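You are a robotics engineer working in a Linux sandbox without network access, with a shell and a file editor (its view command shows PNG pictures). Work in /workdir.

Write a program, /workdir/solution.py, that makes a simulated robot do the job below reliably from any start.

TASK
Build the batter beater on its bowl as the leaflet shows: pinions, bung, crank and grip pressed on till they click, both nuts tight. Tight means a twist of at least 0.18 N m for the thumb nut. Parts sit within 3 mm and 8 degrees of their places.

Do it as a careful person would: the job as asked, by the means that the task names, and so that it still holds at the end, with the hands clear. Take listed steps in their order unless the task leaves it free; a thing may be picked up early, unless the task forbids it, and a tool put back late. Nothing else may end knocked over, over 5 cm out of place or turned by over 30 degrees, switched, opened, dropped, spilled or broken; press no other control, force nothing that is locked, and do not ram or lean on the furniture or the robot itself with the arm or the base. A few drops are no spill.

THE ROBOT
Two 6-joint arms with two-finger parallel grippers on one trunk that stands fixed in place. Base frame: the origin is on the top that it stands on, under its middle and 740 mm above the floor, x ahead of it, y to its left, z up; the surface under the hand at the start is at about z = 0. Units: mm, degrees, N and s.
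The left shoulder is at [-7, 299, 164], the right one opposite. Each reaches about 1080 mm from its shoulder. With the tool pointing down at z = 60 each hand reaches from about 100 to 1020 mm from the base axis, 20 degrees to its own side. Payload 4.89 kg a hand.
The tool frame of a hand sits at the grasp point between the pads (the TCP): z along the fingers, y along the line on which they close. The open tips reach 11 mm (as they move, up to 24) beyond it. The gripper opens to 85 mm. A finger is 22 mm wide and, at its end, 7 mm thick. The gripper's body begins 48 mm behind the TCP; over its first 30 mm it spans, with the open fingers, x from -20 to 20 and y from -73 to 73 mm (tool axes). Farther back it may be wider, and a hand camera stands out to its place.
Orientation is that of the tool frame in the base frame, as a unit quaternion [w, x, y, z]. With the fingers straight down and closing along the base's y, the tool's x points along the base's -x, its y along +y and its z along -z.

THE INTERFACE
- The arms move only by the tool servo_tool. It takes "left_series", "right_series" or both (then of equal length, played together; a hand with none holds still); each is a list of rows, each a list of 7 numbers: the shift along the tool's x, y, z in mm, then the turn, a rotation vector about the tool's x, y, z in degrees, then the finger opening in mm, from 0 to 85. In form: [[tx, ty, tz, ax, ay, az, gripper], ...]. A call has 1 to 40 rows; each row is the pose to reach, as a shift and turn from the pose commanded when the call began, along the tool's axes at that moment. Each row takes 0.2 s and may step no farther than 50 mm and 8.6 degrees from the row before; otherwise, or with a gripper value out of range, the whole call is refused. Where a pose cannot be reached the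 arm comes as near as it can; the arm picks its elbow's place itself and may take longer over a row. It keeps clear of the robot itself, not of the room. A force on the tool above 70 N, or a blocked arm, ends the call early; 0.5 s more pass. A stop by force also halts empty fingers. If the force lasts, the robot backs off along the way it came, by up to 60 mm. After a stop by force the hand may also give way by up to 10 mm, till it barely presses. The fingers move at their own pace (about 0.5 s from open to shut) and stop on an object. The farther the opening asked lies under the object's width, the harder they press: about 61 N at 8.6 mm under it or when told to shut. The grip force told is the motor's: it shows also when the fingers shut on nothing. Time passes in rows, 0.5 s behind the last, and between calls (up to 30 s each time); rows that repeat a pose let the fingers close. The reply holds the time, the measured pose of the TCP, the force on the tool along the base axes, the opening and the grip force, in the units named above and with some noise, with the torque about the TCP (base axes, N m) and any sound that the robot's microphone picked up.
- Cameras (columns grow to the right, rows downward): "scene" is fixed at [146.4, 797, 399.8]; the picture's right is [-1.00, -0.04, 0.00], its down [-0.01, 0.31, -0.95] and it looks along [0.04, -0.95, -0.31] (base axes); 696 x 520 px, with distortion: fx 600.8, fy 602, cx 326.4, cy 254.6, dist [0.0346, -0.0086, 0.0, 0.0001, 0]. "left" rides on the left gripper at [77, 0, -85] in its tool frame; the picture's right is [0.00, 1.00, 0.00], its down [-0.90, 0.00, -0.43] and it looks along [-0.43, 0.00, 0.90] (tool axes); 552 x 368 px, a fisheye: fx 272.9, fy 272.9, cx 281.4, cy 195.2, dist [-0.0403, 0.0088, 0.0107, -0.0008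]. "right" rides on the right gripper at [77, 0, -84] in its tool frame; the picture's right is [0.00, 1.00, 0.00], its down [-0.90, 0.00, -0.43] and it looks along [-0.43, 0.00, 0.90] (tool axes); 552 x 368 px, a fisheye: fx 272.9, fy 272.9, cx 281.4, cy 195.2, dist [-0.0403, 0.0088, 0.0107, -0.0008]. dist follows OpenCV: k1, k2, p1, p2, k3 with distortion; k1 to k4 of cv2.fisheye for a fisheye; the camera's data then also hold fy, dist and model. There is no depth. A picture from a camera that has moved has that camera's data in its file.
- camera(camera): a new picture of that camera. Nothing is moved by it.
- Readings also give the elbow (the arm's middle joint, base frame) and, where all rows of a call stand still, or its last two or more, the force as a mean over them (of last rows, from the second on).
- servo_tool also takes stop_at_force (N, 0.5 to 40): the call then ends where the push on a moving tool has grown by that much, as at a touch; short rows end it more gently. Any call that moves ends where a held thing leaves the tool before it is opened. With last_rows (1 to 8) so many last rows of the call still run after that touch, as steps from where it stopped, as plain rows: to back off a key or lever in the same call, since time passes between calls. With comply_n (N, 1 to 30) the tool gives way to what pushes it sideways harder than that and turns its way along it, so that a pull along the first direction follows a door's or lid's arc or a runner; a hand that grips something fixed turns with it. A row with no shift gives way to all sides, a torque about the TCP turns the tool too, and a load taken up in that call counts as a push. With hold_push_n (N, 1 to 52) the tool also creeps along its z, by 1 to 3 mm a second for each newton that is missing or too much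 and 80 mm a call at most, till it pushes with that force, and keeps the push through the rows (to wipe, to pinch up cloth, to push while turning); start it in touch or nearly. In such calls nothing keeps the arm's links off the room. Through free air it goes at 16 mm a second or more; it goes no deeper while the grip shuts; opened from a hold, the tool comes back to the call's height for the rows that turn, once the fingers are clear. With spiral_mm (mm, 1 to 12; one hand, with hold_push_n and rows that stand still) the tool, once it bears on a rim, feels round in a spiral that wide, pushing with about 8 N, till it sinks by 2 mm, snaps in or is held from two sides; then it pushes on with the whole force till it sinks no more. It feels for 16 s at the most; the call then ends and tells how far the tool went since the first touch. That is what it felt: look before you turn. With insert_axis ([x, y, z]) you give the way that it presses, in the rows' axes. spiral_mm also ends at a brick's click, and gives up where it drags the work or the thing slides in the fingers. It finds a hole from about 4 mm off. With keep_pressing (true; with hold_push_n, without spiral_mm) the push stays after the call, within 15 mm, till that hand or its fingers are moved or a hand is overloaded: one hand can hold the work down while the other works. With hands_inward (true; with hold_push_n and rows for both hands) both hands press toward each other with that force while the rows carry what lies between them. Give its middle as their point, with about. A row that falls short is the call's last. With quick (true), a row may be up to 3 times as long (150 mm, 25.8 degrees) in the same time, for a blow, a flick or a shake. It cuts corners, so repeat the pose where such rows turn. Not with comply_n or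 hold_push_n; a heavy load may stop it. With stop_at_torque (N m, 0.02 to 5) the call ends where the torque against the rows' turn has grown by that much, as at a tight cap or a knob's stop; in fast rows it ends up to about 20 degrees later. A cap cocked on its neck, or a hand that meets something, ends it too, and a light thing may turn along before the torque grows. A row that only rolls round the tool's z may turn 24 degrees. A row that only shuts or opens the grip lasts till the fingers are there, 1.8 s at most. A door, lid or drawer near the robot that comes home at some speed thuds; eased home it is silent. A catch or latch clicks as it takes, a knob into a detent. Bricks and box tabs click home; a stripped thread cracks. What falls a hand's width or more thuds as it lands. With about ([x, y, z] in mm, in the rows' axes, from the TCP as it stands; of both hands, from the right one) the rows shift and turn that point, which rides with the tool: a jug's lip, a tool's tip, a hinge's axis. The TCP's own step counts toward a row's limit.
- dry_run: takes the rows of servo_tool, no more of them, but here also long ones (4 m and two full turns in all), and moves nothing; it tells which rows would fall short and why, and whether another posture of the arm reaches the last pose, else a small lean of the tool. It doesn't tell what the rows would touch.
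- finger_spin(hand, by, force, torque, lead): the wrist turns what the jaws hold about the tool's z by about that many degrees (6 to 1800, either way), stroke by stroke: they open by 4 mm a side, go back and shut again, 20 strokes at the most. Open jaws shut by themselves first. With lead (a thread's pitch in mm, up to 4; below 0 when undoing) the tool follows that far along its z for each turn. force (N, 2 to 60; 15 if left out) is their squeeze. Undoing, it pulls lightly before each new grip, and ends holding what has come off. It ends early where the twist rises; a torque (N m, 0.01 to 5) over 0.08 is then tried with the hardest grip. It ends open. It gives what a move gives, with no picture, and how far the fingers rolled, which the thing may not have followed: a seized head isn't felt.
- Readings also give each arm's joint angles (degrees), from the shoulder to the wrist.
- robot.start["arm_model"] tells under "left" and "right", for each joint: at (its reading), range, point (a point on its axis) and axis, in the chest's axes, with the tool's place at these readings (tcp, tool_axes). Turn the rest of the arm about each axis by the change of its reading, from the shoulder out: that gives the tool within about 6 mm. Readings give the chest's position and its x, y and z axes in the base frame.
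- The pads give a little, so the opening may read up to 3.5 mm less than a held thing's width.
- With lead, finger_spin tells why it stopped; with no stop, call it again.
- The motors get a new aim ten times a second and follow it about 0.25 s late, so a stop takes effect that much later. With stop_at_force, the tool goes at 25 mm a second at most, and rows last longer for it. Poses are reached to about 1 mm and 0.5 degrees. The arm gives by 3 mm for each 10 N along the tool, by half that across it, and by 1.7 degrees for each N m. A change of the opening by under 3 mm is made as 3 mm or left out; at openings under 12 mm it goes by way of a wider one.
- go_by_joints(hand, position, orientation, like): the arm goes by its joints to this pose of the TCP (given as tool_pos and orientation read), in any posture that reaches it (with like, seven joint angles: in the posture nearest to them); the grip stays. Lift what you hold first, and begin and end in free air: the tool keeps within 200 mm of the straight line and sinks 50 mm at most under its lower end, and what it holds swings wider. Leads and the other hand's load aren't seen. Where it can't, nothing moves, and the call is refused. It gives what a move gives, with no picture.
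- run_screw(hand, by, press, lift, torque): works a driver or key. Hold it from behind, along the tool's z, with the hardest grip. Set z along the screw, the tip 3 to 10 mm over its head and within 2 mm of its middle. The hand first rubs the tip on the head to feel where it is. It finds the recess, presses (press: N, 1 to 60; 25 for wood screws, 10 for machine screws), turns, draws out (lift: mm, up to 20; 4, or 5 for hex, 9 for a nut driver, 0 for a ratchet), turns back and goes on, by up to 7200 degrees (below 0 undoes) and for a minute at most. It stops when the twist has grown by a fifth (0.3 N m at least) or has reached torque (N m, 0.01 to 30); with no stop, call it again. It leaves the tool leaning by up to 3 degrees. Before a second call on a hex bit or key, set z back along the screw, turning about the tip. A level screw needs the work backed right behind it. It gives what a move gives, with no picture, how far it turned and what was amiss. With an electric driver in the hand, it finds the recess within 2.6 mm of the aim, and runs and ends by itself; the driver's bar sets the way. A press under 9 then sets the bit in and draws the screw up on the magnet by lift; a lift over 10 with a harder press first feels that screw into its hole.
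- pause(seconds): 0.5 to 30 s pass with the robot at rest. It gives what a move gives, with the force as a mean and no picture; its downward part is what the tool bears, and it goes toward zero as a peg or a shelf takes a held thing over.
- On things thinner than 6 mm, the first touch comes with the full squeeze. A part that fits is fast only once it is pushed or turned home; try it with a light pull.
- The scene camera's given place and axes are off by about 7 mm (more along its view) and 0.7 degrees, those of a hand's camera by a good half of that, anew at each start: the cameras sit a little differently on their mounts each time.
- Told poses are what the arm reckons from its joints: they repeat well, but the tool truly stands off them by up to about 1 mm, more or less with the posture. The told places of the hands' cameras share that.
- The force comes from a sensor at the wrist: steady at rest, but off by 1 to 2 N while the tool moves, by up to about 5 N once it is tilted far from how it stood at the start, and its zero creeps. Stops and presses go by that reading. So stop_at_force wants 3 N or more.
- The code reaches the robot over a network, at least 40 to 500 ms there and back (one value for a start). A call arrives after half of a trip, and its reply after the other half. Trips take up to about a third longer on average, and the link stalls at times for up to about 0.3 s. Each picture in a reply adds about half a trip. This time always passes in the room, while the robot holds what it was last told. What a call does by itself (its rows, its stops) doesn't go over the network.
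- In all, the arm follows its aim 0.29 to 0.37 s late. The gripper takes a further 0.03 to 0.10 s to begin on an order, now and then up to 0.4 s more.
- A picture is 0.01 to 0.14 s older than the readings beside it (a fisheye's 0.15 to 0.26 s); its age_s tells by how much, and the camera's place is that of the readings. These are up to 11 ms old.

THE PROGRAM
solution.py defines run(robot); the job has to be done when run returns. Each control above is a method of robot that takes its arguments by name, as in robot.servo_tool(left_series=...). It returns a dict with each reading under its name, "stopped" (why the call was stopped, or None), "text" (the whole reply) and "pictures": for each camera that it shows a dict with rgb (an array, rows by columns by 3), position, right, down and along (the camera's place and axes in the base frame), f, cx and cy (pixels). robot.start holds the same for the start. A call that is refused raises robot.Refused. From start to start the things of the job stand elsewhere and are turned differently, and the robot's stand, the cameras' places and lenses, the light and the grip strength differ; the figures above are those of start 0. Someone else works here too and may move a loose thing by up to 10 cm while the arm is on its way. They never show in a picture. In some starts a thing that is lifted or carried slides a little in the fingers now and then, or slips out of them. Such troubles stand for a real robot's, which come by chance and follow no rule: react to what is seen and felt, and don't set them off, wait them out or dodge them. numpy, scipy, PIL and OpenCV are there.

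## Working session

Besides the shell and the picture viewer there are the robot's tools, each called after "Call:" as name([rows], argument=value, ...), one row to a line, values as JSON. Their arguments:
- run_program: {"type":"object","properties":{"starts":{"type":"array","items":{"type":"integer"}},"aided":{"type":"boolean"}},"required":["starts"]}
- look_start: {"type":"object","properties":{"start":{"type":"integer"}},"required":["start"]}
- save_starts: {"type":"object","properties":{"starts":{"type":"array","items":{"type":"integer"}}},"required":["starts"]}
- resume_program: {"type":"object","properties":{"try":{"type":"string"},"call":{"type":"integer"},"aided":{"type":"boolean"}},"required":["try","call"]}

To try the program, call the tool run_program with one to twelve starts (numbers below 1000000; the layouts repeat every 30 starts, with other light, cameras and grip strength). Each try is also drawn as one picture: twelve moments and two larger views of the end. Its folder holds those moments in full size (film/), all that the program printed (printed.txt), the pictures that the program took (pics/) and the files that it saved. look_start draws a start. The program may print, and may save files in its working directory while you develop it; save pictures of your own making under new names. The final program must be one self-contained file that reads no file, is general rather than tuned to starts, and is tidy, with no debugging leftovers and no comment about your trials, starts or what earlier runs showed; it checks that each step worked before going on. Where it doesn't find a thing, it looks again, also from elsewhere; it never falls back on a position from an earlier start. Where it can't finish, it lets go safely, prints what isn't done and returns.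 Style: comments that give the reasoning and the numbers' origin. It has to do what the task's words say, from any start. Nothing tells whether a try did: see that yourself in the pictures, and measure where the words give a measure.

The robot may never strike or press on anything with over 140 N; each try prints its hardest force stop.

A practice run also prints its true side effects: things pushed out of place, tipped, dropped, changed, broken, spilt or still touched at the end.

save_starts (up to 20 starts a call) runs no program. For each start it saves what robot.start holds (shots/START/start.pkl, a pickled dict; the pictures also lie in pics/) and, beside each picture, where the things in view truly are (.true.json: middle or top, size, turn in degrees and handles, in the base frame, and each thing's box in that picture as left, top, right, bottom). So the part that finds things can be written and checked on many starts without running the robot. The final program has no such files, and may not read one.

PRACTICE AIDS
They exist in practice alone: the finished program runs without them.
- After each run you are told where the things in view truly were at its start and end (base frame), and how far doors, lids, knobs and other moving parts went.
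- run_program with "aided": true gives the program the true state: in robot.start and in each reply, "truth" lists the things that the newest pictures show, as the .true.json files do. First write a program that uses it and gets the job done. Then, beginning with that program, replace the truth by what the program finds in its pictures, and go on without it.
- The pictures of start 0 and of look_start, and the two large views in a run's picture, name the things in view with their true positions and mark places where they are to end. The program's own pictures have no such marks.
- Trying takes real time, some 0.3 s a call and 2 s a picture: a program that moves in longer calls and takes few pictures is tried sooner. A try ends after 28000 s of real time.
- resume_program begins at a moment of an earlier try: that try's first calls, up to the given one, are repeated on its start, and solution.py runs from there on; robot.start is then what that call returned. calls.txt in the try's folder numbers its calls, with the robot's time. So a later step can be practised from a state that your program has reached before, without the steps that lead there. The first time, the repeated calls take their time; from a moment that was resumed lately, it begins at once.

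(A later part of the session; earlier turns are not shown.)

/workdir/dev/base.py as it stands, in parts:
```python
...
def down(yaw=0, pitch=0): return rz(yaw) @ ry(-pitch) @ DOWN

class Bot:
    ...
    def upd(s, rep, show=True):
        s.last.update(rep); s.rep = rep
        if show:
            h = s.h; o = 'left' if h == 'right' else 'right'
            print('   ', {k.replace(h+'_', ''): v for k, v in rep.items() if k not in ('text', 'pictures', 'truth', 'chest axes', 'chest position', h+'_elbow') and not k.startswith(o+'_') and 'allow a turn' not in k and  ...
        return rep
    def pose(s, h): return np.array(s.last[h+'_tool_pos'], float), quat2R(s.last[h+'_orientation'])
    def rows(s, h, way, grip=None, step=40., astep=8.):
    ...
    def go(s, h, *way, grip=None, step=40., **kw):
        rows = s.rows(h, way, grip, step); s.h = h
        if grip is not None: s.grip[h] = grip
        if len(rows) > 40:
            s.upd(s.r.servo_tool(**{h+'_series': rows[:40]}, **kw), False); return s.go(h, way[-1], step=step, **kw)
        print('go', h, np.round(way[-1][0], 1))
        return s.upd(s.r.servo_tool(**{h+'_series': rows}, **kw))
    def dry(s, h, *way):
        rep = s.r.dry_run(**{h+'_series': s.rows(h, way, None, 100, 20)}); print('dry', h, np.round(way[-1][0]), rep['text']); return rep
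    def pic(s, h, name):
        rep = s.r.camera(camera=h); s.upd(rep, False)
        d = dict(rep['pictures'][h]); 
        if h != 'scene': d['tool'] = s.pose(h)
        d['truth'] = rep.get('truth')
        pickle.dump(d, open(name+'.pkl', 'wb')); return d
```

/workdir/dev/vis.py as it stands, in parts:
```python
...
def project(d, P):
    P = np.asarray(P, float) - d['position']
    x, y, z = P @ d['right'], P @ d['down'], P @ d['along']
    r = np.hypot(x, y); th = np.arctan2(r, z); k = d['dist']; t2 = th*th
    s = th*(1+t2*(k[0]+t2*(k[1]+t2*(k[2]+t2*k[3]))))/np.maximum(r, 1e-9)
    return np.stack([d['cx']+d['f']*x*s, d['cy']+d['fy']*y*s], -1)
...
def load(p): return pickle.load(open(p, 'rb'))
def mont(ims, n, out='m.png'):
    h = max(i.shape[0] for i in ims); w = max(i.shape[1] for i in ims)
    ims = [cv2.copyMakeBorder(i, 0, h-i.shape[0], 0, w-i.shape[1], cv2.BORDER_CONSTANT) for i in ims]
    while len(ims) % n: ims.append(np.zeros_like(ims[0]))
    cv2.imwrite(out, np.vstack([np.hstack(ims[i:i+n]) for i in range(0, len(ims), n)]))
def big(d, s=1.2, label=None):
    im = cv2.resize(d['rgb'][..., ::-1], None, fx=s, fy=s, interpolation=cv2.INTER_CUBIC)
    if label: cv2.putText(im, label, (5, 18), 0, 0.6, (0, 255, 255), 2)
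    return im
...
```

View /workdir/m.png

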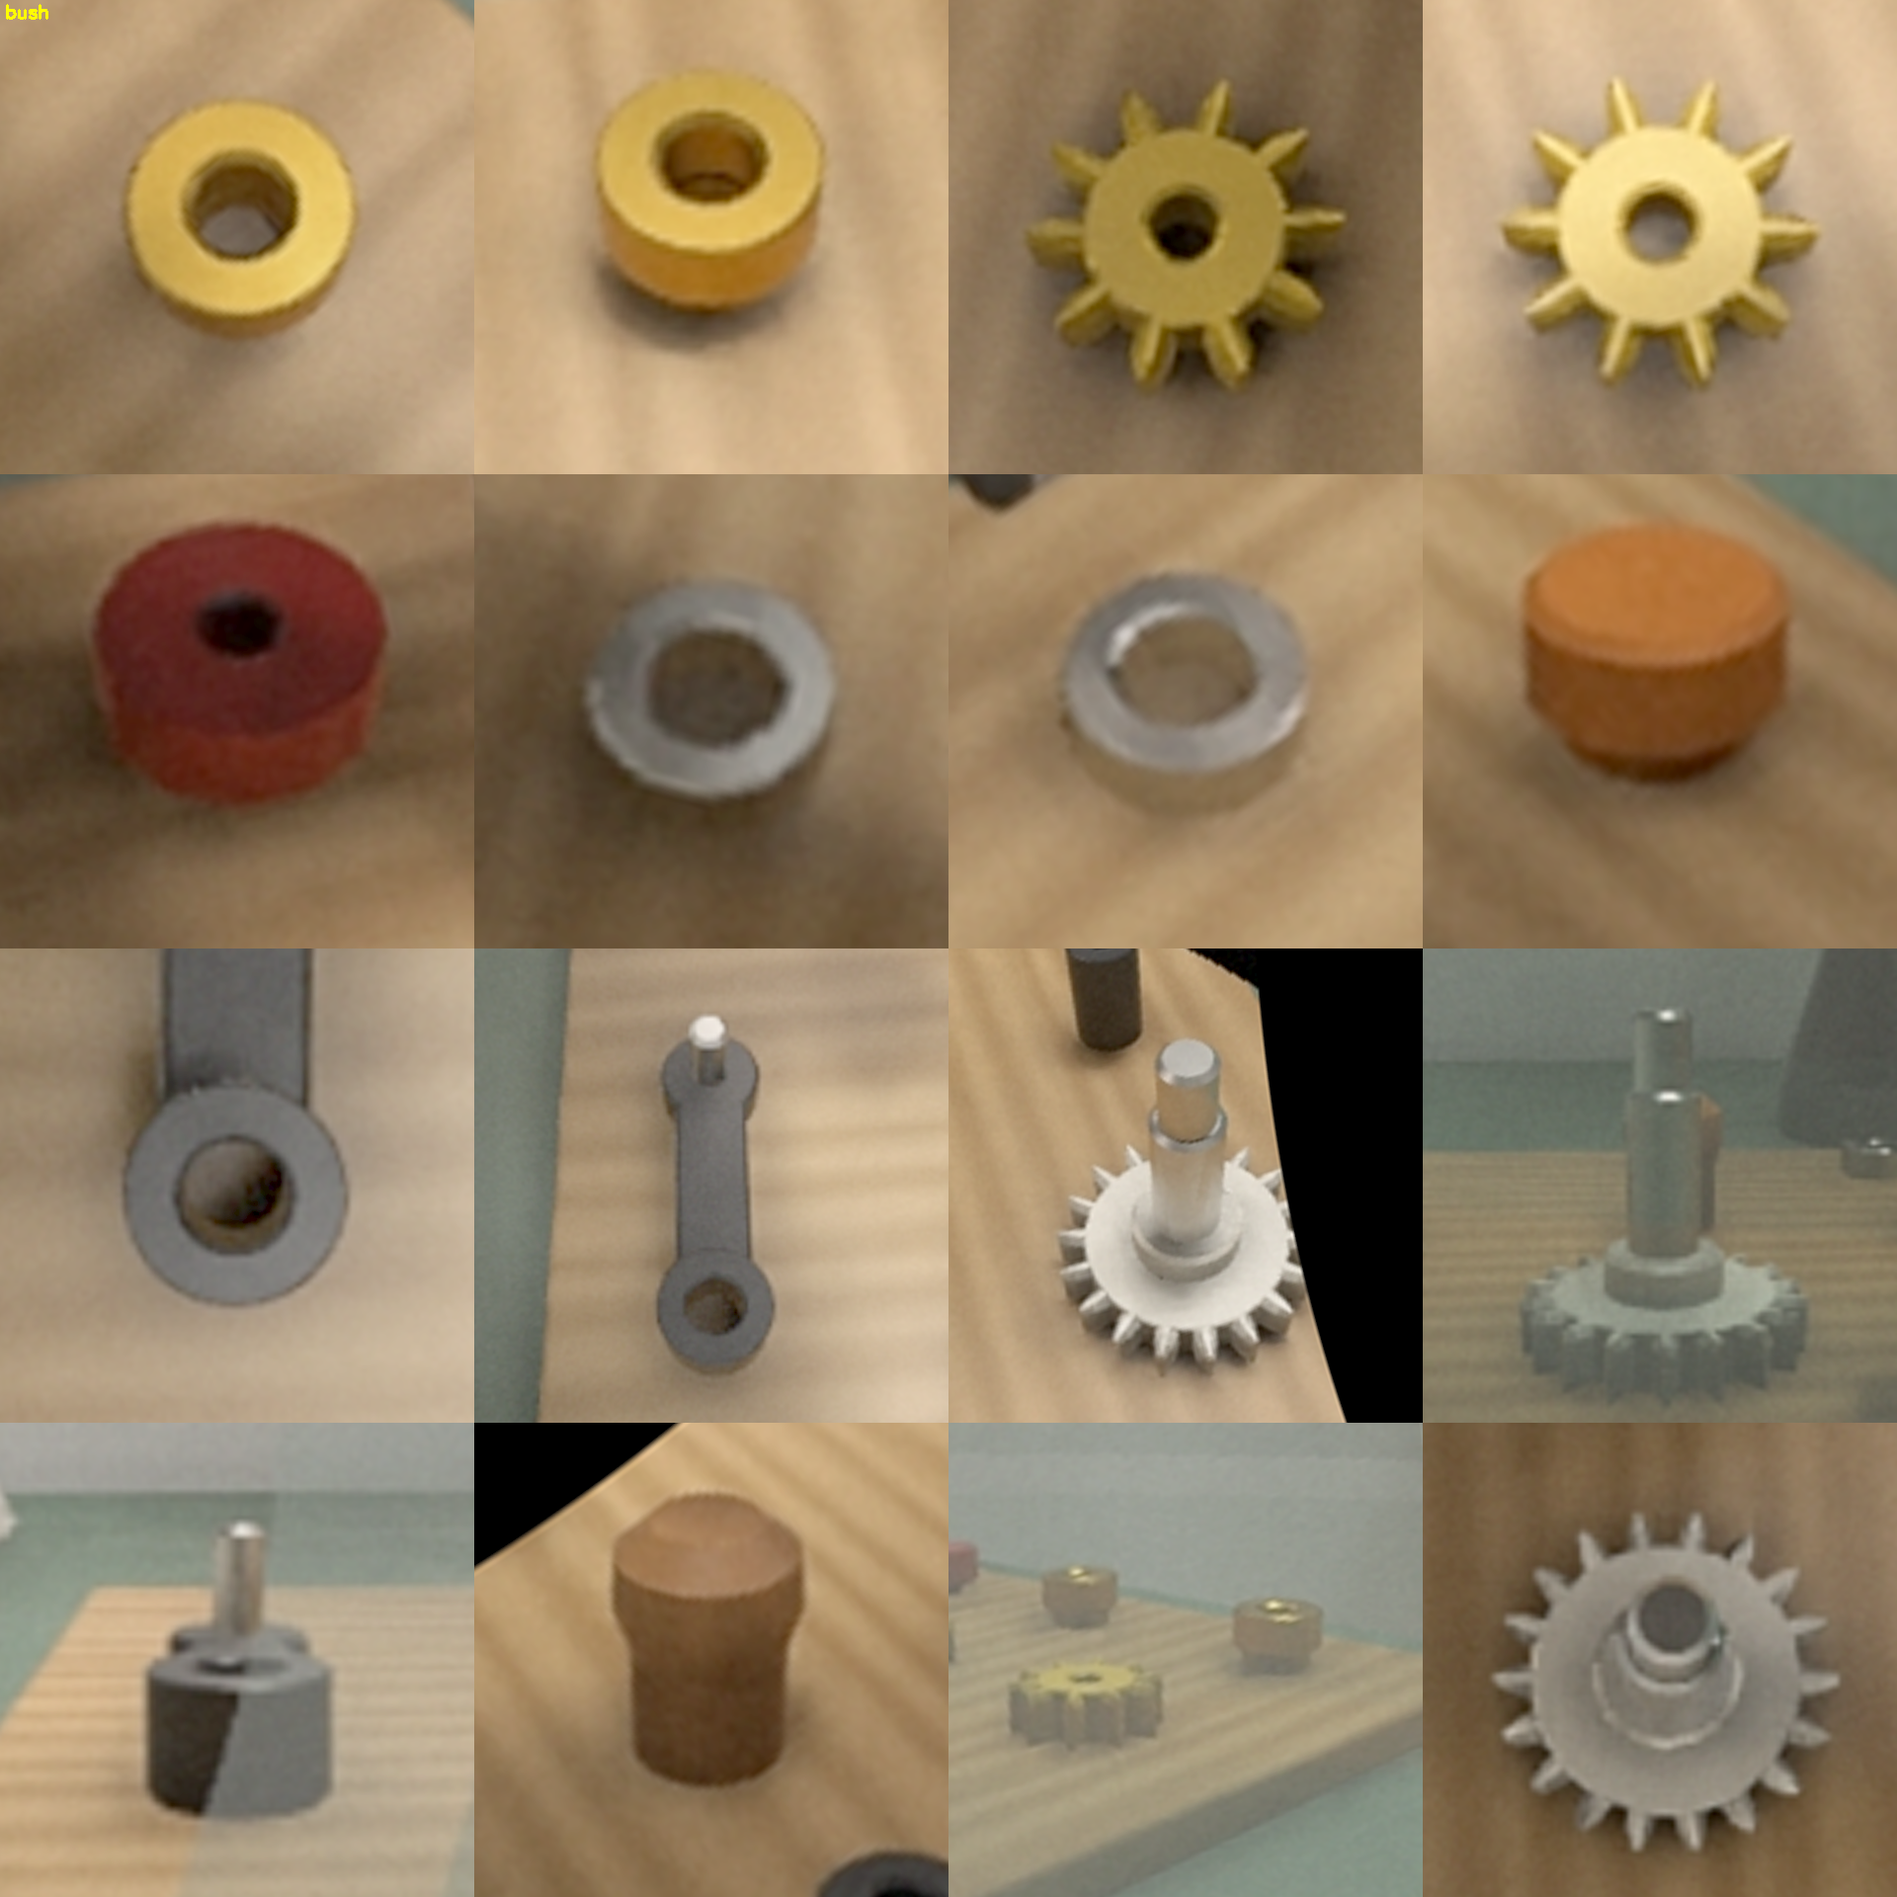

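```bash
cd /workdir; sed -i "s/print('dry', h, np.round(way\[-1\]\[0\]), rep\['text'\]); return rep/print('dry', h, np.round(way[-1][0]), rep['text'][:260]); return rep/" dev/base.py
cat > dev/e3.py <<'EOF'
CAM = np.array([77, 0, -85.])
def run(robot):
    b = Bot(robot)
    for h in ('left', 'right'):
        p, R = b.pose(h); b.go(h, ([p[0], p[1], max(360, p[2])], None))
    b.go('left', ([330, 150, 380], down(-45)))
    b.go('right', ([330, -400, 380], down(20)), ([260, -180, 400], down(60)), ([170, -110, 480], down(90)))
    b.go('right', ([100, -120, 620], down(90)), ([-20, -170, 680], down(90)), ([-130, -240, 680], down(90)))
    L = 'left'
    b.go(L, ([260, -60, 300], down(-70)), ([150, -150, 260], down(-90)))
    k = 0
    def shot(h, p, yaw, pitch=0, **kw):
        nonlocal k
        b.go(h, (p, down(yaw, pitch)), **kw); b.pic(h, f'v{k:02d}'); k += 1
    shot(L, [63, -230, 120], -90, grip=36)
    for g in (36, 85):
      b.grip[L] = g
      for P in ([63, -296, 37], [5, -296, 37], [121, -296, 34], [5, -164, 34]):
        for yaw, pitch in ((-90, 0), (-180, 0), (-135, 0), (-45, 0), (-90, 10)):
            if g == 85 and yaw != -90: continue
            print(g, yaw, pitch, end=' ')
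            b.dry(L, (P[:2]+[120], down(yaw, pitch)), (P, down(yaw, pitch)))
    b.grip[L] = 36
    b.go(L, ([150, -200, 130], down(-90)))
    def raw(rows):
        p0, R0 = b.pose(L)
        rep = robot.servo_tool(left_series=[list(r)+[0, 0, 0, 36] for r in rows]); b.upd(rep, False)
        p, R = b.pose(L)
        print(rows[-1], len(rows), 'moved', np.round(R0.T@(p-p0)-rows[-1], 2), 'pos', p, 'ang', np.round(Rot.from_matrix(R@down(-90).T).as_rotvec(degrees=True), 2), rep['left_force'], rep['time_s'])
    for i in range(3): raw([(0, 0, 0)])
    for i in range(3): raw([(0, 0, 10)])
    for i in range(3): raw([(0.3, 0, 0)])
    for i in range(3): raw([(0, -0.3, 0)])
    for i in range(3): raw([(-1, 1, 0)])
    for i in range(3): raw([(0, 0, -5), (0, 0, -10), (0, 0, -10), (0, 0, -10)])
    for i in range(2): raw([(0, 0, 30)]); raw([(0, 0, -30)])
    for i in range(4):
        b.upd(robot.pause(seconds=0.5), False); print(b.pose(L)[0], b.last['left_orientation'], b.last['left_force'])
    for yaw in (-90, -135, -180, -225, -45, 0):
        shot(L, [130, -200, 130], yaw)
    shot(L, [130, -230, 220], -90)
    shot(L, [130, -230, 85], -90)
    shot(L, [60, -260, 85], -90)
    shot(L, [200, -260, 85], -90)
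    shot(L, [140, -100, 150], -90)
    shot(L, [90, -100, 150], -90)
    shot(L, [140, -20, 150], -180)
    shot(L, [90, -20, 190], -180)
    b.go(L, ([300, 60, 330], down(-90)))
    b.go('right', ([-20, -170, 680], down(90)), ([100, -120, 620], down(90)), ([170, -130, 480], down(90)))
    b.go(L, ([250, 150, 300], down(0)))
    b.go('right', ([220, -100, 400], down(120, 20)), ([100, 30, 330], down(45, 55)))
    for g in (85, 30, 0):
        b.go(L, ([250, 150, 300], down(0)), grip=g); robot.pause(seconds=1); b.pic('right', f'f{g}'); b.pic('left', f'g{g}')
EOF
sed -i "s/    b.go('right', (\[220, -100, 400\], down(120, 20)), (\[100, 30, 330\], down(45, 55)))/    b.go(L, ([250, 150, 300], down(-90))); b.go('right', ([250, -100, 400], down(90, 20)), ([250, 20, 310], down(90, 60)))/; s/b.go(L, (\[250, 150, 300\], down(0)), grip=g)/b.go(L, ([250, 150, 300], down(-90)), grip=g)/" dev/e3.py
cat dev/base.py dev/e3.py > solution.py
```

```text
(no output)
```

Call:
run_program(starts=[14], aided=true)

```text
start 14: the program ran to its end; ended at 130 s after 108 calls; force stops 0; side effects: none; picture: runs/007_start14/film.png
truly, at the start (base frame, mm): whisking bowl middle [133.0, -24.0, 44.0], turned -93.0 degrees; wire whisk head middle [192.0, 245.0, 64.0], turned -90.0 degrees; wire whisk head middle [192.0, 155.0, 64.0], turned -90.0 degrees; gear deck middle [52.0, 200.0, 39.0], turned -90.0 degrees; beater bush middle [5.0, -164.0, 17.0], turned -90.0 degrees; bridge post middle [121.0, -164.0, 24.0], turned -90.0 degrees; beater bush middle [5.0, -230.0, 17.0], turned -90.0 degrees; bridge post middle [121.0, -230.0, 24.0], turned -90.0 degrees; gear washer middle [121.0, -296.0, 15.0], turned -90.0 degrees; drive gear middle [188.0, -168.0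, 38.0], turned -90.0 degrees; gear bridge middle [262.0, 200.0, 15.0], turned 0.0 degrees; thumb nut middle [5.0, -296.0, 17.0], turned -90.0 degrees; small pinion middle [63.0, -230.0, 15.0], turned -90.0 degrees; thumb nut middle [63.0, -296.0, 17.0], turned -90.0 degrees; beater crank middle [258.0, -204.0, 22.0], turned -90.0 degrees; crank grip middle [185.0, -238.0, 27.0], turned -90.0 degrees
truly, at the end (base frame, mm): whisking bowl middle [133.0, -24.0, 44.0], turned -93.0 degrees; wire whisk head middle [192.0, 245.0, 64.0], turned -90.0 degrees; wire whisk head middle [192.0, 155.0, 64.0], turned -90.0 degrees; gear deck middle [52.0, 200.0, 39.0], turned -90.0 degrees; beater bush middle [5.0, -164.0, 17.0], turned -90.0 degrees; bridge post middle [121.0, -164.0, 24.0], turned -90.0 degrees; beater bush middle [5.0, -230.0, 17.0], turned -90.0 degrees; bridge post middle [121.0, -230.0, 24.0], turned -90.0 degrees; drive gear middle [188.0, -168.0, 38.0], turned -90.0 degrees; gear bridge middle [262.0, 200.0, 15.0], turned 0.0 degrees; small pinion middle [63.0, -164.0, 15.0], turned -90.0 degrees; thumb nut middle [5.0, -296.0, 17.0], turned -90.0 degrees; small pinion middle [63.0, -230.0, 15.0], turned -90.0 degrees; thumb nut middle [63.0, -296.0, 17.0], turned -90.0 degrees; beater crank middle [258.0, -204.0, 22.0], turned -90.0 degrees; crank grip middle [185.0, -238.0, 27.0], turned -90.0 degrees
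189.2], 'orientation': [0.0, 1.0, 0.001, 0.005], 'force': [0.3, -0.2, 0.5], 'moment': [0.02, 0.04, 0.0], 'finger_gap': 36.5, 'gripper_force': 0.0, 'joint angles': [68.8, -5.4, 0.0, 118.9, 113.7, 90.5, -111.1]}
go left [300  60 330]
    {'time_s': 102.8, 'tool_pos': [300.5, 59.4, 328.9], 'orientation': [-0.003, 0.708, 0.706, -0.002], 'force': [-0.4, -0.3, 0.2], 'moment': [0.05, -0.06, 0.01], 'finger_gap': 36.5, 'gripper_force': 0.0, 'joint angles': [38.2, -10.6, 0.0, 102.1, 91.1, 89.8, -51.9]}
go right [ 170 -130  480]
    {'time_s': 106.2, 'tool_pos': [169.9, -129.9, 480.7], 'orientation': [0.001, 0.709, -0.705, 0.0], 'force': [-0.4, 0.5, 1.0], 'moment': [-0.09, -0.06, 0.01], 'finger_gap': 85.1, 'gripper_force': 0.0, 'joint angles': [43.6, -24.0, 0.0, 88.1, 64.1, 90.0, -46.7]}
go left [250 150 300]
    {'time_s': 109.6, 'tool_pos': [250.8, 150.2, 299.9], 'orientation': [-0.001, 0.0, 1.0, -0.001], 'force': [-0.3, -0.6, 0.9], 'moment': [0.08, -0.05, 0.03], 'finger_gap': 36.5, 'gripper_force': 0.1, 'joint angles': [30.7, -26.6, 0.0, 116.9, 90.3, 89.9, 30.7]}
go left [250 150 300]
    {'time_s': 113.1, 'tool_pos': [250.0, 149.5, 299.6], 'orientation': [0.001, 0.707, 0.707, -0.001], 'force': [0.0, -0.6, 0.8], 'moment': [0.09, 0.0, 0.01], 'finger_gap': 36.5, 'gripper_force': 0.1, 'joint angles': [30.9, -26.6, 0.0, 116.9, 90.4, 89.9, -59.1]}
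go right [250  20 310]
    {'time_s': 115.8, 'tool_pos': [250.9, 20.1, 310.6], 'orientation': [0.354, -0.612, 0.614, 0.35], 'force': [2.1, -1.4, -0.3], 'moment': [0.11, 0.13, 0.23], 'finger_gap': 85.1, 'gripper_force': 0.1, 'joint angles': [24.1, -22.4, 0.0, 140.0, 153.0, 38.3, -48.2]}
go left [250 150 300]
    {'time_s': 117.6, 'tool_pos': [249.6, 150.4, 300.3], 'orientation': [0.001, 0.709, 0.705, 0.004], 'force': [0.2, -0.3, 0.8], 'moment': [0.05, 0.03, 0.02], 'finger_gap': 85.1, 'gripper_force': 0.1, 'joint angles': [31.2, -26.7, 0.0, 117.0, 90.5, 90.3, -59.2]}
go left [250 150 300]
    {'time_s': 122.4, 'tool_pos': [250.4, 149.6, 300.3], 'orientation': [0.0, 0.705, 0.709, -0.004], 'force': [-0.3, -0.1, 0.4], 'moment': [0.01, -0.04, 0.02], 'finger_gap': 30.1, 'gripper_force': 0.1, 'joint angles': [30.6, -26.5, 0.0, 116.8, 90.1, 89.5, -59.2]}
go left [250 150 300]
    {'time_s': 127.2, 'tool_pos': [249.7, 150.5, 300.1], 'orientation': [0.001, 0.708, 0.706, 0.001], 'force': [0.0, -0.1, 0.8], 'moment': [0.02, 0.01, 0.02], 'finger_gap': 0.0, 'gripper_force': 37.4, 'joint angles': [30.9, -26.7, 0.0, 116.9, 90.3, 90.1, -59.3]}
```

```bash
cd /workdir; R=$(ls -d runs/* | tail -1); echo $R; grep -vE "^go|^    " $R/printed.txt | cut -c1-300;  grep -B1 -E "stopped|out of reach|leant" $R/printed.txt | cut -c1-600; sed -n 10p $R/printed.txt; python3 -c "
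import sys; sys.path.insert(0,'dev')
from vis import *
mont([big(load(f'$R/{k}.pkl'),1.18,str(k)) for k in ['v00','v11','v12','v13','v14','g0','f85','f30','f0']],3)
"
```

```text
runs/007_start14
36 -90 0 dry left [  63 -296   37] left hand would fall short: row 2 (row 2: the arm would meet the other arm; short by 83.0 mm and 0.0 degrees; no clear posture reaches the last pose from here; it does with the tool turned by [-11.0, -11.0, 0.0] degrees about the base axes)
36 -180 0 dry left [  63 -296   37] left hand would fall short: row 5, 6 (row 5: the arm would meet the other arm; short by 14.0 mm and 19.0 degrees; no clear posture reaches the last pose from here)
36 -135 0 dry left [  63 -296   37] left hand would fall short: row 4 (row 4: the arm would meet the other arm; short by 73.0 mm and 0.0 degrees; no clear posture reaches the last pose from here; it does with the tool turned by [-21.0, -21.0, 0.0] degrees about the base axes)
36 -45 0 dry left [  63 -296   37] left hand would fall short: row 3, 4 (row 3: the arm would meet the other arm; short by 3.0 mm and 2.0 degrees; no clear posture reaches the last pose from here)
36 -90 10 dry left [  63 -296   37] every row is in reach
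36 -90 0 dry left [   5 -296   37] left hand would fall short: row 2 (row 2: the arm would meet the other arm; short by 82.0 mm and 0.0 degrees; no clear posture reaches the last pose from here; it does with the tool turned by [0.0, -15.0, 0.0] degrees about the base axes)
36 -180 0 dry left [   5 -296   37] left hand would fall short: row 4, 5, 6 (row 4: the arm would meet the other arm; short by 5.0 mm and 5.0 degrees; no clear posture reaches the last pose from here)
36 -135 0 dry left [   5 -296   37] left hand would fall short: row 3, 4 (row 3: the arm would meet the other arm; short by 6.0 mm and 3.0 degrees; no clear posture reaches the last pose from here)
36 -45 0 dry left [   5 -296   37] left hand would fall short: row 4 (row 4: the arm would meet the other arm; short by 70.0 mm and 0.0 degrees; no clear posture reaches the last pose from here; it does with the tool turned by [-11.0, 11.0, 0.0] degrees about the base axes)
36 -90 10 dry left [   5 -296   37] every row is in reach
36 -90 0 dry left [ 121 -296   34] every row is in reach
36 -180 0 dry left [ 121 -296   34] left hand would fall short: row 6 (row 6: the arm would meet the other arm; short by 65.0 mm and 0.0 degrees; no clear posture reaches the last pose from here; it does with the tool turned by [-30.0, 0.0, 0.0] degrees about the base axes)
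36 -135 0 dry left [ 121 -296   34] every row is in reach
36 -45 0 dry left [ 121 -296   34] left hand would fall short: row 4 (row 4: the arm would meet the other arm; short by 82.0 mm and 0.0 degrees; no clear posture reaches the last pose from here; it does with the tool turned by [-21.0, 21.0, 0.0] degrees about the base axes)
36 -90 10 dry left [ 121 -296   34] every row is in reach
36 -90 0 dry left [   5 -164   34] left hand would fall short: row 2 (row 2: the arm would meet the robot's body; short by 60.0 mm and 0.0 degrees; another posture of the arm reaches the last pose)
36 -180 0 dry left [   5 -164   34] left hand would fall short: row 6 (row 6: the arm would meet the robot's body; short by 60.0 mm and 0.0 degrees; no clear posture reaches the last pose from here; it does with the tool turned by [15.0, 0.0, 0.0] degrees about the base axes)
36 -135 0 dry left [   5 -164   34] left hand would fall short: row 4 (row 4: the arm would meet the robot's body; short by 60.0 mm and 0.0 degrees; another posture of the arm reaches the last pose)
36 -45 0 dry left [   5 -164   34] left hand would fall short: row 4 (row 4: the arm would meet the robot's body; short by 60.0 mm and 0.0 degrees; no clear posture reaches the last pose from here; it does with the tool turned by [-11.0, 11.0, 0.0] degrees about the base axes)
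36 -90 10 dry left [   5 -164   34] left hand would fall short: row 1, 2 (row 1: the arm would meet the robot's body; short by 21.0 mm and 2.0 degrees; another posture of the arm reaches the last pose)
85 -90 0 dry left [  63 -296   37] left hand would fall short: row 2 (row 2: the arm would meet the other arm; short by 83.0 mm and 0.0 degrees; no clear posture reaches the last pose from here; it does with the tool turned by [-11.0, -11.0, 0.0] degrees about the base axes)
85 -90 10 dry left [  63 -296   37] every row is in reach
85 -90 0 dry left [   5 -296   37] left hand would fall short: row 2 (row 2: the arm would meet the other arm; short by 82.0 mm and 0.0 degrees; no clear posture reaches the last pose from here; it does with the tool turned by [0.0, -15.0, 0.0] degrees about the base axes)
85 -90 10 dry left [   5 -296   37] every row is in reach
85 -90 0 dry left [ 121 -296   34] every row is in reach
85 -90 10 dry left [ 121 -296   34] every row is in reach
85 -90 0 dry left [   5 -164   34] left hand would fall short: row 2 (row 2: the arm would meet the robot's body; short by 60.0 mm and 0.0 degrees; another posture of the arm reaches the last pose)
85 -90 10 dry left [   5 -164   34] left hand would fall short: row 1, 2 (row 1: the arm would meet the robot's body; short by 21.0 mm and 2.0 degrees; another posture of the arm reaches the last pose)
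(0, 0, 0) 1 moved [ 0.  -0.1 -0.1] pos [ 150.4 -199.9  129.7] ang [-0.    0.16  0.16] [-0.5, -0.2, 0.5] 30.8
(0, 0, 0) 1 moved [0. 0. 0.] pos [ 150.4 -199.9  129.7] ang [-0.    0.16  0.16] [-0.6, -0.2, 0.4] 32.0
(0, 0, 0) 1 moved [0. 0. 0.] pos [ 150.4 -199.9  129.7] ang [-0.    0.16  0.16] [-0.7, -0.4, 0.4] 33.2
(0, 0, 10) 1 moved [-0.2   0.13 -0.8 ] pos [ 150.5 -200.1  120.5] ang [0.08 0.24 0.16] [-0.4, -0.3, 0.6] 34.4
(0, 0, 10) 1 moved [-0.11  0.14  0.3 ] pos [ 150.6 -200.2  110.2] ang [-0.    0.16  0.16] [0.0, -0.1, 0.6] 35.5
(0, 0, 10) 1 moved [ 0.1  -0.27  0.1 ] pos [ 150.3 -200.1  100.1] ang [0.08 0.24 0.16] [-0.2, -0.3, 0.7] 36.7
(0.3, 0, 0) 1 moved [-0.3  0.1 -0.2] pos [ 150.4 -200.1  100.3] ang [-0.    0.16  0.16] [-0.1, -0.4, 0.6] 37.9
(0.3, 0, 0) 1 moved [1.1 0.3 0.3] pos [ 150.7 -198.7  100. ] ang [-0.    0.16  0.16] [-0.3, 0.0, 0.4] 39.0
(0.3, 0, 0) 1 moved [-0.3 -0.2  0.1] pos [ 150.5 -198.7   99.9] ang [-0.    0.16  0.16] [-0.2, -0.2, 0.5] 40.2
(0, -0.3, 0) 1 moved [-0.1  0.3  0. ] pos [ 150.5 -198.8   99.9] ang [-0.    0.16  0.16] [-0.4, -0.3, 0.5] 41.5
(0, -0.3, 0) 1 moved [-0.   0.4 -0. ] pos [ 150.6 -198.8   99.9] ang [-0.    0.16  0.16] [-0.1, -0.2, 0.5] 42.6
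(0, -0.3, 0) 1 moved [ 0.1 -0.9 -0.3] pos [ 149.4 -198.7  100.2] ang [-0.    0.16  0.16] [-0.2, -0.4, 0.8] 43.8
(-1, 1, 0) 1 moved [ 0.3 -0.3  0.1] pos [ 150.1 -199.4  100.1] ang [0.08 0.08 0.16] [-0.1, -0.3, 0.6] 45.0
(-1, 1, 0) 1 moved [-0.41  1.    0.3 ] pos [ 152.1 -200.8   99.8] ang [0.08 0.24 0.16] [-0.6, -0.5, 0.5] 46.2
(-1, 1, 0) 1 moved [-0.  -0.4 -0. ] pos [ 152.7 -201.8   99.8] ang [-0.    0.16  0.16] [-0.5, -0.2, 0.4] 47.4
(0, 0, -10) 4 moved [ 0.1  -0.03 -0.5 ] pos [ 152.7 -201.7  110.3] ang [-0.    0.16  0.16] [-0.4, -0.3, 0.0] 49.2
(0, 0, -10) 4 moved [-0.1  -0.13  0.4 ] pos [ 152.6 -201.8  119.9] ang [-0.    0.16  0.16] [-0.5, -0.3, 0.1] 51.1
(0, 0, -10) 4 moved [-0.1  -0.03 -0.3 ] pos [ 152.6 -201.9  130.2] ang [-0.    0.16  0.16] [-0.3, -0.3, 0.0] 52.9
(0, 0, 30) 1 moved [-0.2   0.08  0.1 ] pos [ 152.6 -202.1  100.1] ang [0.08 0.24 0.16] [-0.4, -0.2, 0.8] 54.2
(0, 0, -30) 1 moved [ 0.44 -0.13  0.2 ] pos [ 152.6 -201.7  129.9] ang [-0.    0.16  0.16] [-0.3, -0.2, 0.1] 55.4
(0, 0, 30) 1 moved [-0.4  -0.02  0.2 ] pos [ 152.5 -202.1   99.7] ang [0.08 0.24 0.16] [-0.3, -0.3, 0.9] 56.7
(0, 0, -30) 1 moved [ 0.34 -0.23 -0.4 ] pos [ 152.4 -201.8  130.1] ang [-0.    0.16  0.16] [0.1, 0.0, 0.3] 57.9
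[ 152.4 -201.9  130.3] [-0.001, 0.706, 0.708, -0.001] [0.2, 0.0, 0.1]
[ 152.4 -201.9  130.3] [-0.001, 0.706, 0.708, -0.001] [0.2, 0.0, 0.0]
[ 152.4 -201.9  130.3] [-0.001, 0.706, 0.708, -0.001] [0.0, -0.1, 0.0]
[ 152.4 -201.9  130.3] [-0.001, 0.706, 0.708, -0.001] [-0.1, 0.0, 0.0]
go left [ 130 -200  130]
    {'time_s': 75.0, 'tool_pos': [128.2, -201.2, 129.7], 'orientation': [0.0, 0.835, -0.55, 0.002], 'force': [-0.1, -0.6, 0.5], 'moment': [0.08, -0.02, 0.01], 'finger_gap': 36.5, 'gripper_force': 0.0, 'joint angles': [71.4, 22.7, 0.0, 95.4, 118.3, 90.1, -175.3], 'left hand out of reach, approached as far as the arm can': 'row 4 (row 4: joint 6 at its end (1 is at the shoulder); short by 2.0 mm and 9.0 degrees)'}
go left [ 130 -200  130]
    {'time_s': 76.7, 'tool_pos': [126.5, -200.8, 129.7], 'orientation': [-0.004, 0.833, -0.553, 0.004], 'force': [-0.1, -0.2, 0.5], 'moment': [0.04, 0.0, 0.0], 'finger_gap': 36.5, 'gripper_force': 0.1, 'joint angles': [71.7, 22.7, 0.0, 95.3, 118.2, 90.6, -175.5], 'left hand out of reach, approached as far as the arm can': 'row 1 (row 1: joint 6 at its end (1 is at the shoulder); short by 1.0 mm and 7.0 degrees)'}
    {'time_s': 12.5, 'tool_pos': [-129.5, -240.7, 679.7], 'orientation': [0.003, -0.706, 0.708, 0.003], 'force': [0.6, 0.0, 0.3], 'moment': [0.01, 0.09, 0.0], 'finger_gap': 85.1, 'gripper_force': 0.1, 'joint angles': [105.8, -10.2, 0.0, 40.4, 30.6, 90.1, 16.0]}
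```

View /workdir/m.png

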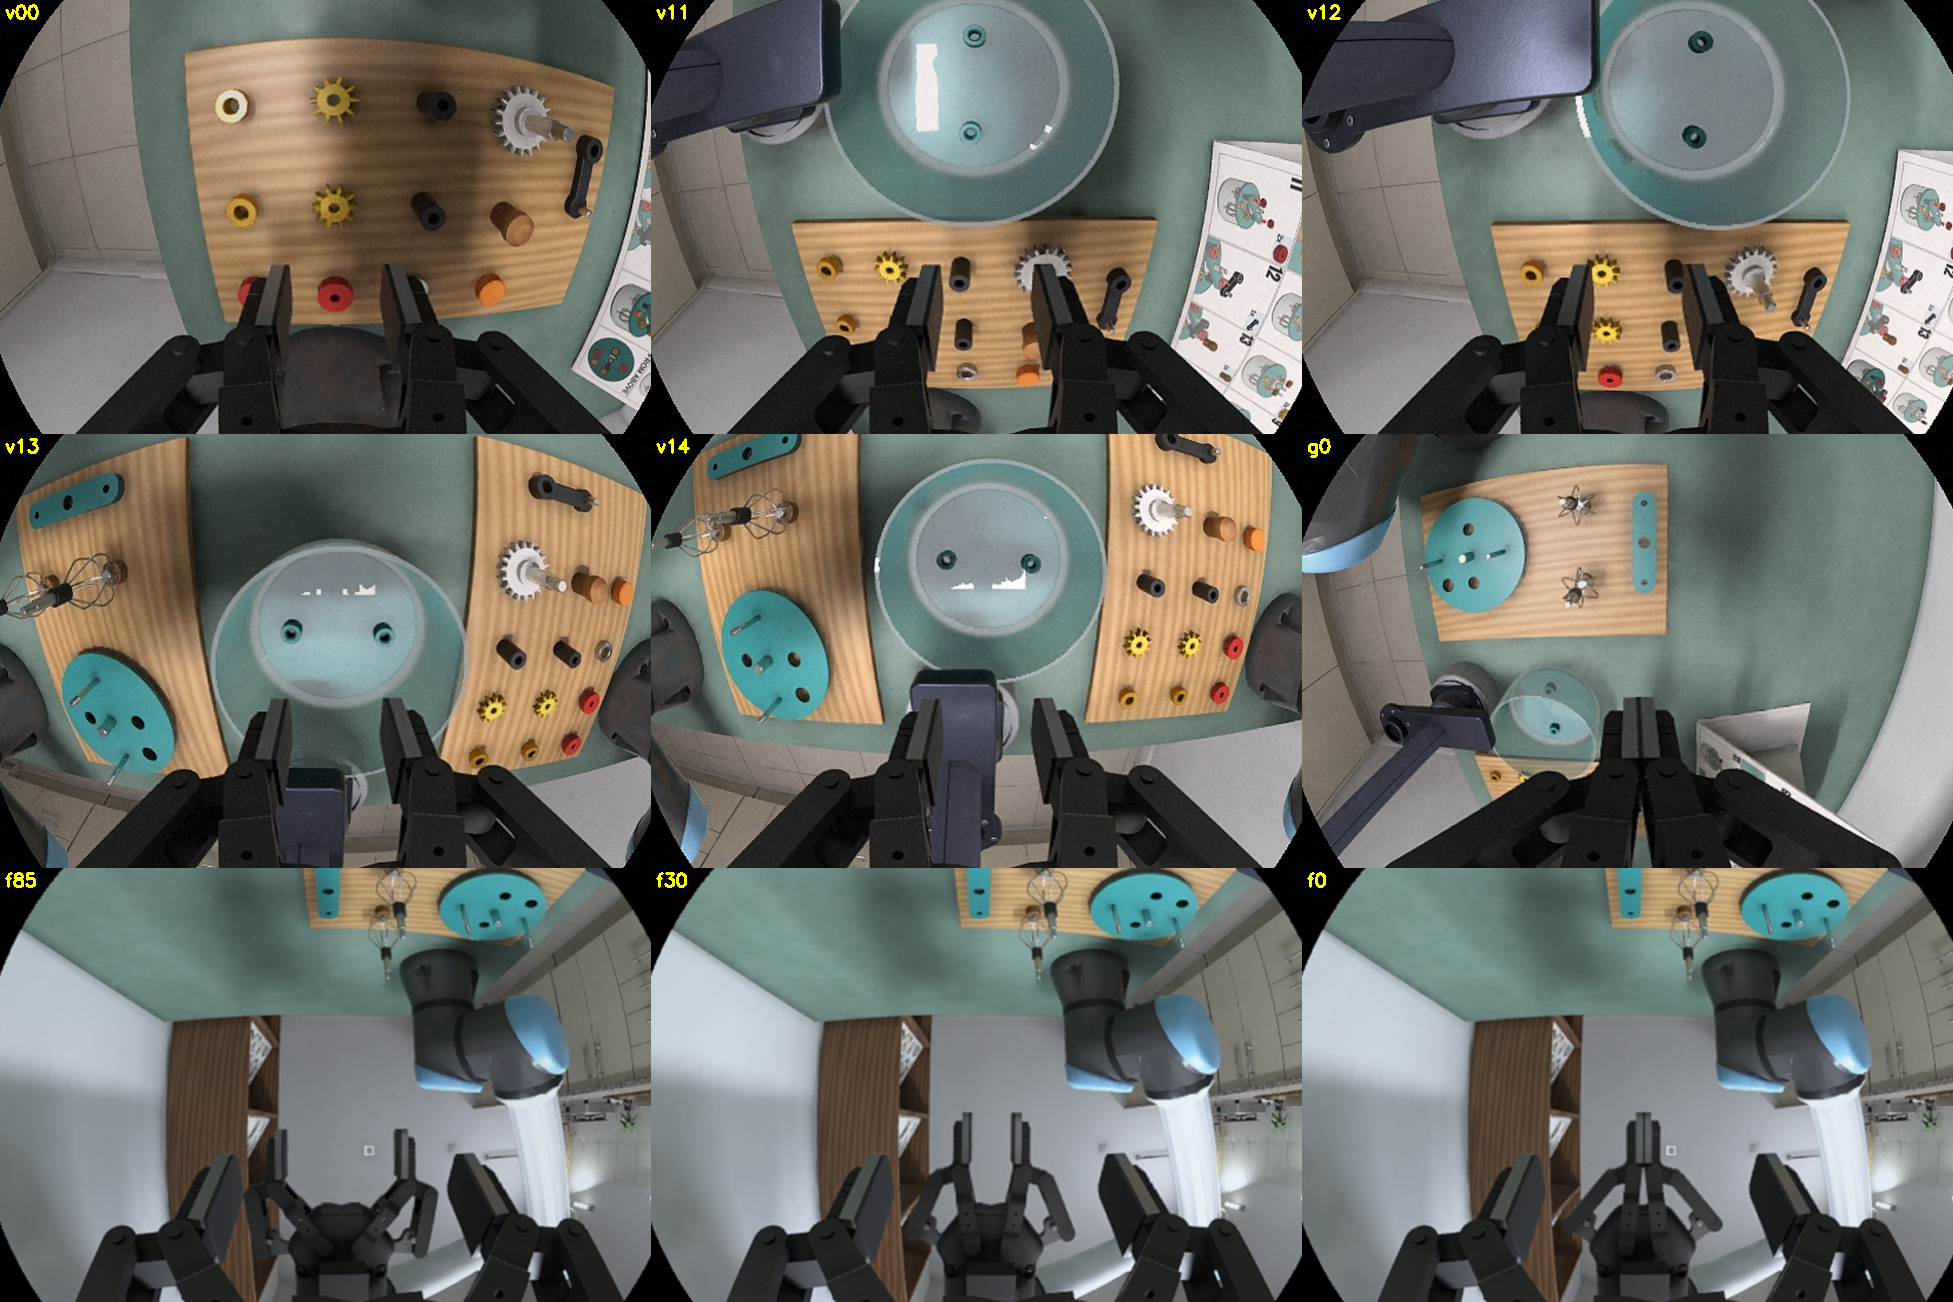

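```bash
cd /workdir; cat > dev/geo.py <<'EOF'
"""Geometry measuring: joint edge fit of camera mount + circles."""
import sys; sys.path.insert(0,'/workdir/dev')
from vis import *
from scipy.spatial.transform import Rotation as Rot
from scipy.optimize import least_squares
from scipy.ndimage import map_coordinates
def corr(d, c):
    M = np.stack([d['right'], d['down'], d['along']], 1)
    U,_,V = np.linalg.svd(M); M = U@V
    e = dict(d); e['position'] = d['position'] + M @ c[:3]
    M = M @ Rot.from_rotvec(c[3:6], degrees=True).as_matrix()
    e['right'], e['down'], e['along'] = M.T
    return e
def prep(d):
    if 'f32' not in d: d['f32'] = cv2.GaussianBlur(d['rgb'].astype(np.float32), (0,0), 0.6)
    return d
def ring(x, y, z, r, n=48):
    a = np.arange(n)*2*np.pi/n
    return np.stack([x+r*np.cos(a), y+r*np.sin(a), z+0*a], 1), np.stack([-np.sin(a), np.cos(a), 0*a], 1)
def search(d, P, T, w):
    uv = project(d, P); t = project(d, P+0.1*T)-uv; t /= np.linalg.norm(t, axis=1)[:,None]
    n = np.stack([t[:,1], -t[:,0]], 1)
    s = np.arange(-w-1, w+1.01, 0.25)
    m = (uv[:,None]+s[None,:,None]*n[:,None]).astype(np.float32)
    prof = sum(cv2.remap(d['f32'], m[...,0]+np.float32(k)*t[:,None,0].astype(np.float32), m[...,1]+np.float32(k)*t[:,None,1].astype(np.float32), cv2.INTER_CUBIC) for k in (-1,0,1))/3
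    g = np.linalg.norm(prof[:,4:]-prof[:,:-4], axis=2); s = s[2:-2]
    i = np.clip(np.argmax(g*np.exp(-(s/(1.5*w))**2), 1), 1, len(s)-2); k = np.arange(len(i))
    a, b, c = g[k,i-1], g[k,i], g[k,i+1]
    off = s[i]+0.25*np.clip(0.5*(a-c)/np.minimum(a-2*b+c,-1e-6), -1, 1)
    ok = (b >= a) & (b >= c) & (b > 5) & (uv[:,0]>20)&(uv[:,0]<530)&(uv[:,1]>3)&(uv[:,1]<(228 if d.get('narrow') else 245))
    return uv+off[:,None]*n, n, ok*np.minimum(b/15, 1)
def bundle(pics, model, p0, free, ws=(6,4,3,2,1.5,1.2), verbose=True, prior=None):
    """p: dict name->value incl. 'c0'..'c5'; model(p, d) -> list of (P,T)"""
    p = dict(p0)
    C = lambda p: np.array([p[f'c{i}'] for i in range(6)])
    for w in ws:
        obs = []
        for d in pics:
            e = corr(prep(d), C(p)); L = model(p, e)
            P = np.vstack([a for a, b in L]); T = np.vstack([b for a, b in L])
            obs.append(search(e, P, T, w))
        def res(x):
            q = dict(p); q.update(zip(free, x)); out = []
            for d, (uv, n, wt) in zip(pics, obs):
                e = corr(d, C(q)); P = np.vstack([a for a, b in model(q, e)])
                out.append(((project(e, P)-uv)*n).sum(1)*wt)
            return np.concatenate(out+[(x-np.array([p0[k] for k in free]))*0.01])
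        r = least_squares(res, [p[k] for k in free], loss='cauchy', f_scale=w/4, max_nfev=8)
        p.update(zip(free, r.x))
        if verbose: f = np.abs(r.fun[np.abs(r.fun)>1e-9]); print(w, len(f), np.median(f).round(3), C(p).round(2))
    return p
EOF
cat > dev/g1.py <<'EOF'
from geo import *
import json
for run, ks in (('006_start11', [0,1,2,3,5,6,7,8,9,10,11,12,13,14,15]), ('007_start14', [0,1,2,3,4,7,8,9,10])):
    pics = [load(f'runs/{run}/v{k:02d}.pkl') for k in ks]
    for d in pics: d['narrow'] = run.startswith('007')
    T = dict(bush1=(5,-164,24,10,4.8), bush2=(5,-230,24,10,4.8), pin1=(63,-164,20,9.3,3.6), pin2=(63,-230,20,9.3,3.6), post1=(121,-164,37,8,3.8), post2=(121,-230,37,8,3.8), nut1=(5,-296,24,13,3.8), nut2=(63,-296,24,13,3.8), wash=(121,-296,19,11,6.5), hub=(258,-180,22,10,5.2))
    p = {f'c{i}': 0. for i in range(6)}
    # coarse: shift of camera by grid search
    def model(p, d):
        L = []
        for k in T:
            b = k.rstrip('12')
            L.append(ring(p[k+'x'], p[k+'y'], p[b+'z'], p[b+'r'], 32)); L.append(ring(p[k+'x'], p[k+'y'], p[b+'z'], p[b+'b'], 16))
        return L
    for k, (x, y, z, r, bo) in T.items():
        b = k.rstrip('12'); p.update({k+'x': x, k+'y': y, b+'z': z, b+'r': r, b+'b': bo})
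    best = []
    for a in np.arange(-9, 9.1, 1):
        for b in np.arange(-9, 9.1, 1):
            s = 0
            for d in pics[1:8:2]:
                e = corr(prep(d), np.array([a, b, 0, 0, 0, 0.])); L = model(p, e)
                uv, n, wt = search(e, np.vstack([x for x, y in L]), np.vstack([y for x, y in L]), 1); s += wt.sum()
            best.append((s, a, b))
    s, p['c0'], p['c1'] = max(best); print(max(best))
    p = bundle(pics, model, p, [f'c{i}' for i in range(6)], ws=(4,3,2))
    free = [k for k in p if k != 'pinz']
    p = bundle(pics, model, p, free, ws=(2,1.5,1.2))
    print({k: round(float(v), 2) for k, v in p.items()})
    json.dump({k: float(v) for k, v in p.items()}, open(f'dev/cal_{run}.json', 'w'))
EOF
time python3 dev/g1.py
```

```text
(np.float32(148.70772), np.float64(4.0), np.float64(0.0))
4 2298 0.972 [2.17 0.31 0.9  0.27 0.24 0.34]
3 2226 0.546 [0.84 0.22 1.77 0.36 0.36 0.47]
2 1795 0.326 [0.54 0.08 2.1  0.37 0.37 0.46]
2 2004 0.251 [ 0.61 -0.36  2.78  0.34  0.29  0.36]
1.5 1857 0.196 [ 0.64 -0.5   3.06  0.34  0.27  0.32]
1.2 1645 0.154 [ 0.58 -0.58  3.18  0.33  0.29  0.28]
{'c0': 0.58, 'c1': -0.58, 'c2': 3.18, 'c3': 0.33, 'c4': 0.29, 'c5': 0.28, 'bush1x': 5.26, 'bush1y': -163.9, 'bushz': 23.79, 'bushr': 9.78, 'bushb': 4.67, 'bush2x': 5.15, 'bush2y': -230.24, 'pin1x': 63.65, 'pin1y': -163.95, 'pinz': 20.0, 'pinr': 9.12, 'pinb': 3.1, 'pin2x': 63.61, 'pin2y': -230.13, 'post1x': 120.98, 'post1y': -164.0, 'postz': 36.53, 'postr': 7.89, 'postb': 3.64, 'post2x': 121.33, 'post2y': -230.23, 'nut1x': 5.17, 'nut1y': -296.5, 'nutz': 23.71, 'nutr': 12.66, 'nutb': 3.13, 'nut2x': 63.4, 'nut2y': -296.45, 'washx': 121.49, 'washy': -296.6, 'washz': 18.19, 'washr': 11.05, 'washb': 6.28, 'hubx': 258.05, 'huby': -179.78, 'hubz': 19.65, 'hubr': 10.32, 'hubb':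 5.46}
(np.float32(237.97949), np.float64(0.0), np.float64(3.0))
4 1892 0.544 [-2.58  1.13  2.41 -0.31  0.32  0.47]
3 2233 0.336 [-2.83  0.76  2.96 -0.38  0.32  0.48]
2 1951 0.275 [-2.83  0.75  3.   -0.38  0.31  0.47]
2 1980 0.173 [-2.71  0.92  2.84 -0.36  0.33  0.46]
1.5 2050 0.152 [-2.69  0.94  2.84 -0.36  0.34  0.44]
1.2 1851 0.13 [-2.67  0.93  2.81 -0.36  0.34  0.44]
{'c0': -2.67, 'c1': 0.93, 'c2': 2.81, 'c3': -0.36, 'c4': 0.34, 'c5': 0.44, 'bush1x': 5.23, 'bush1y': -164.21, 'bushz': 24.28, 'bushr': 9.6, 'bushb': 4.89, 'bush2x': 5.05, 'bush2y': -230.19, 'pin1x': 63.28, 'pin1y': -164.17, 'pinz': 20.0, 'pinr': 9.13, 'pinb': 3.2, 'pin2x': 63.13, 'pin2y': -230.2, 'post1x': 121.24, 'post1y': -164.11, 'postz': 37.49, 'postr': 7.91, 'postb': 3.74, 'post2x': 121.33, 'post2y': -230.18, 'nut1x': 4.71, 'nut1y': -296.46, 'nutz': 24.01, 'nutr': 12.65, 'nutb': 3.36, 'nut2x': 62.95, 'nut2y': -296.37, 'washx': 121.31, 'washy': -296.33, 'washz': 19.3, 'washr': 10.62, 'washb': 6.69, 'hubx': 258.27, 'huby': -180.09, 'hubz': 24.54, 'hubr': 9.91, 'hubb': 4.58}
real	0m18.474s
user	0m22.236s
sys	0m0.296s
```

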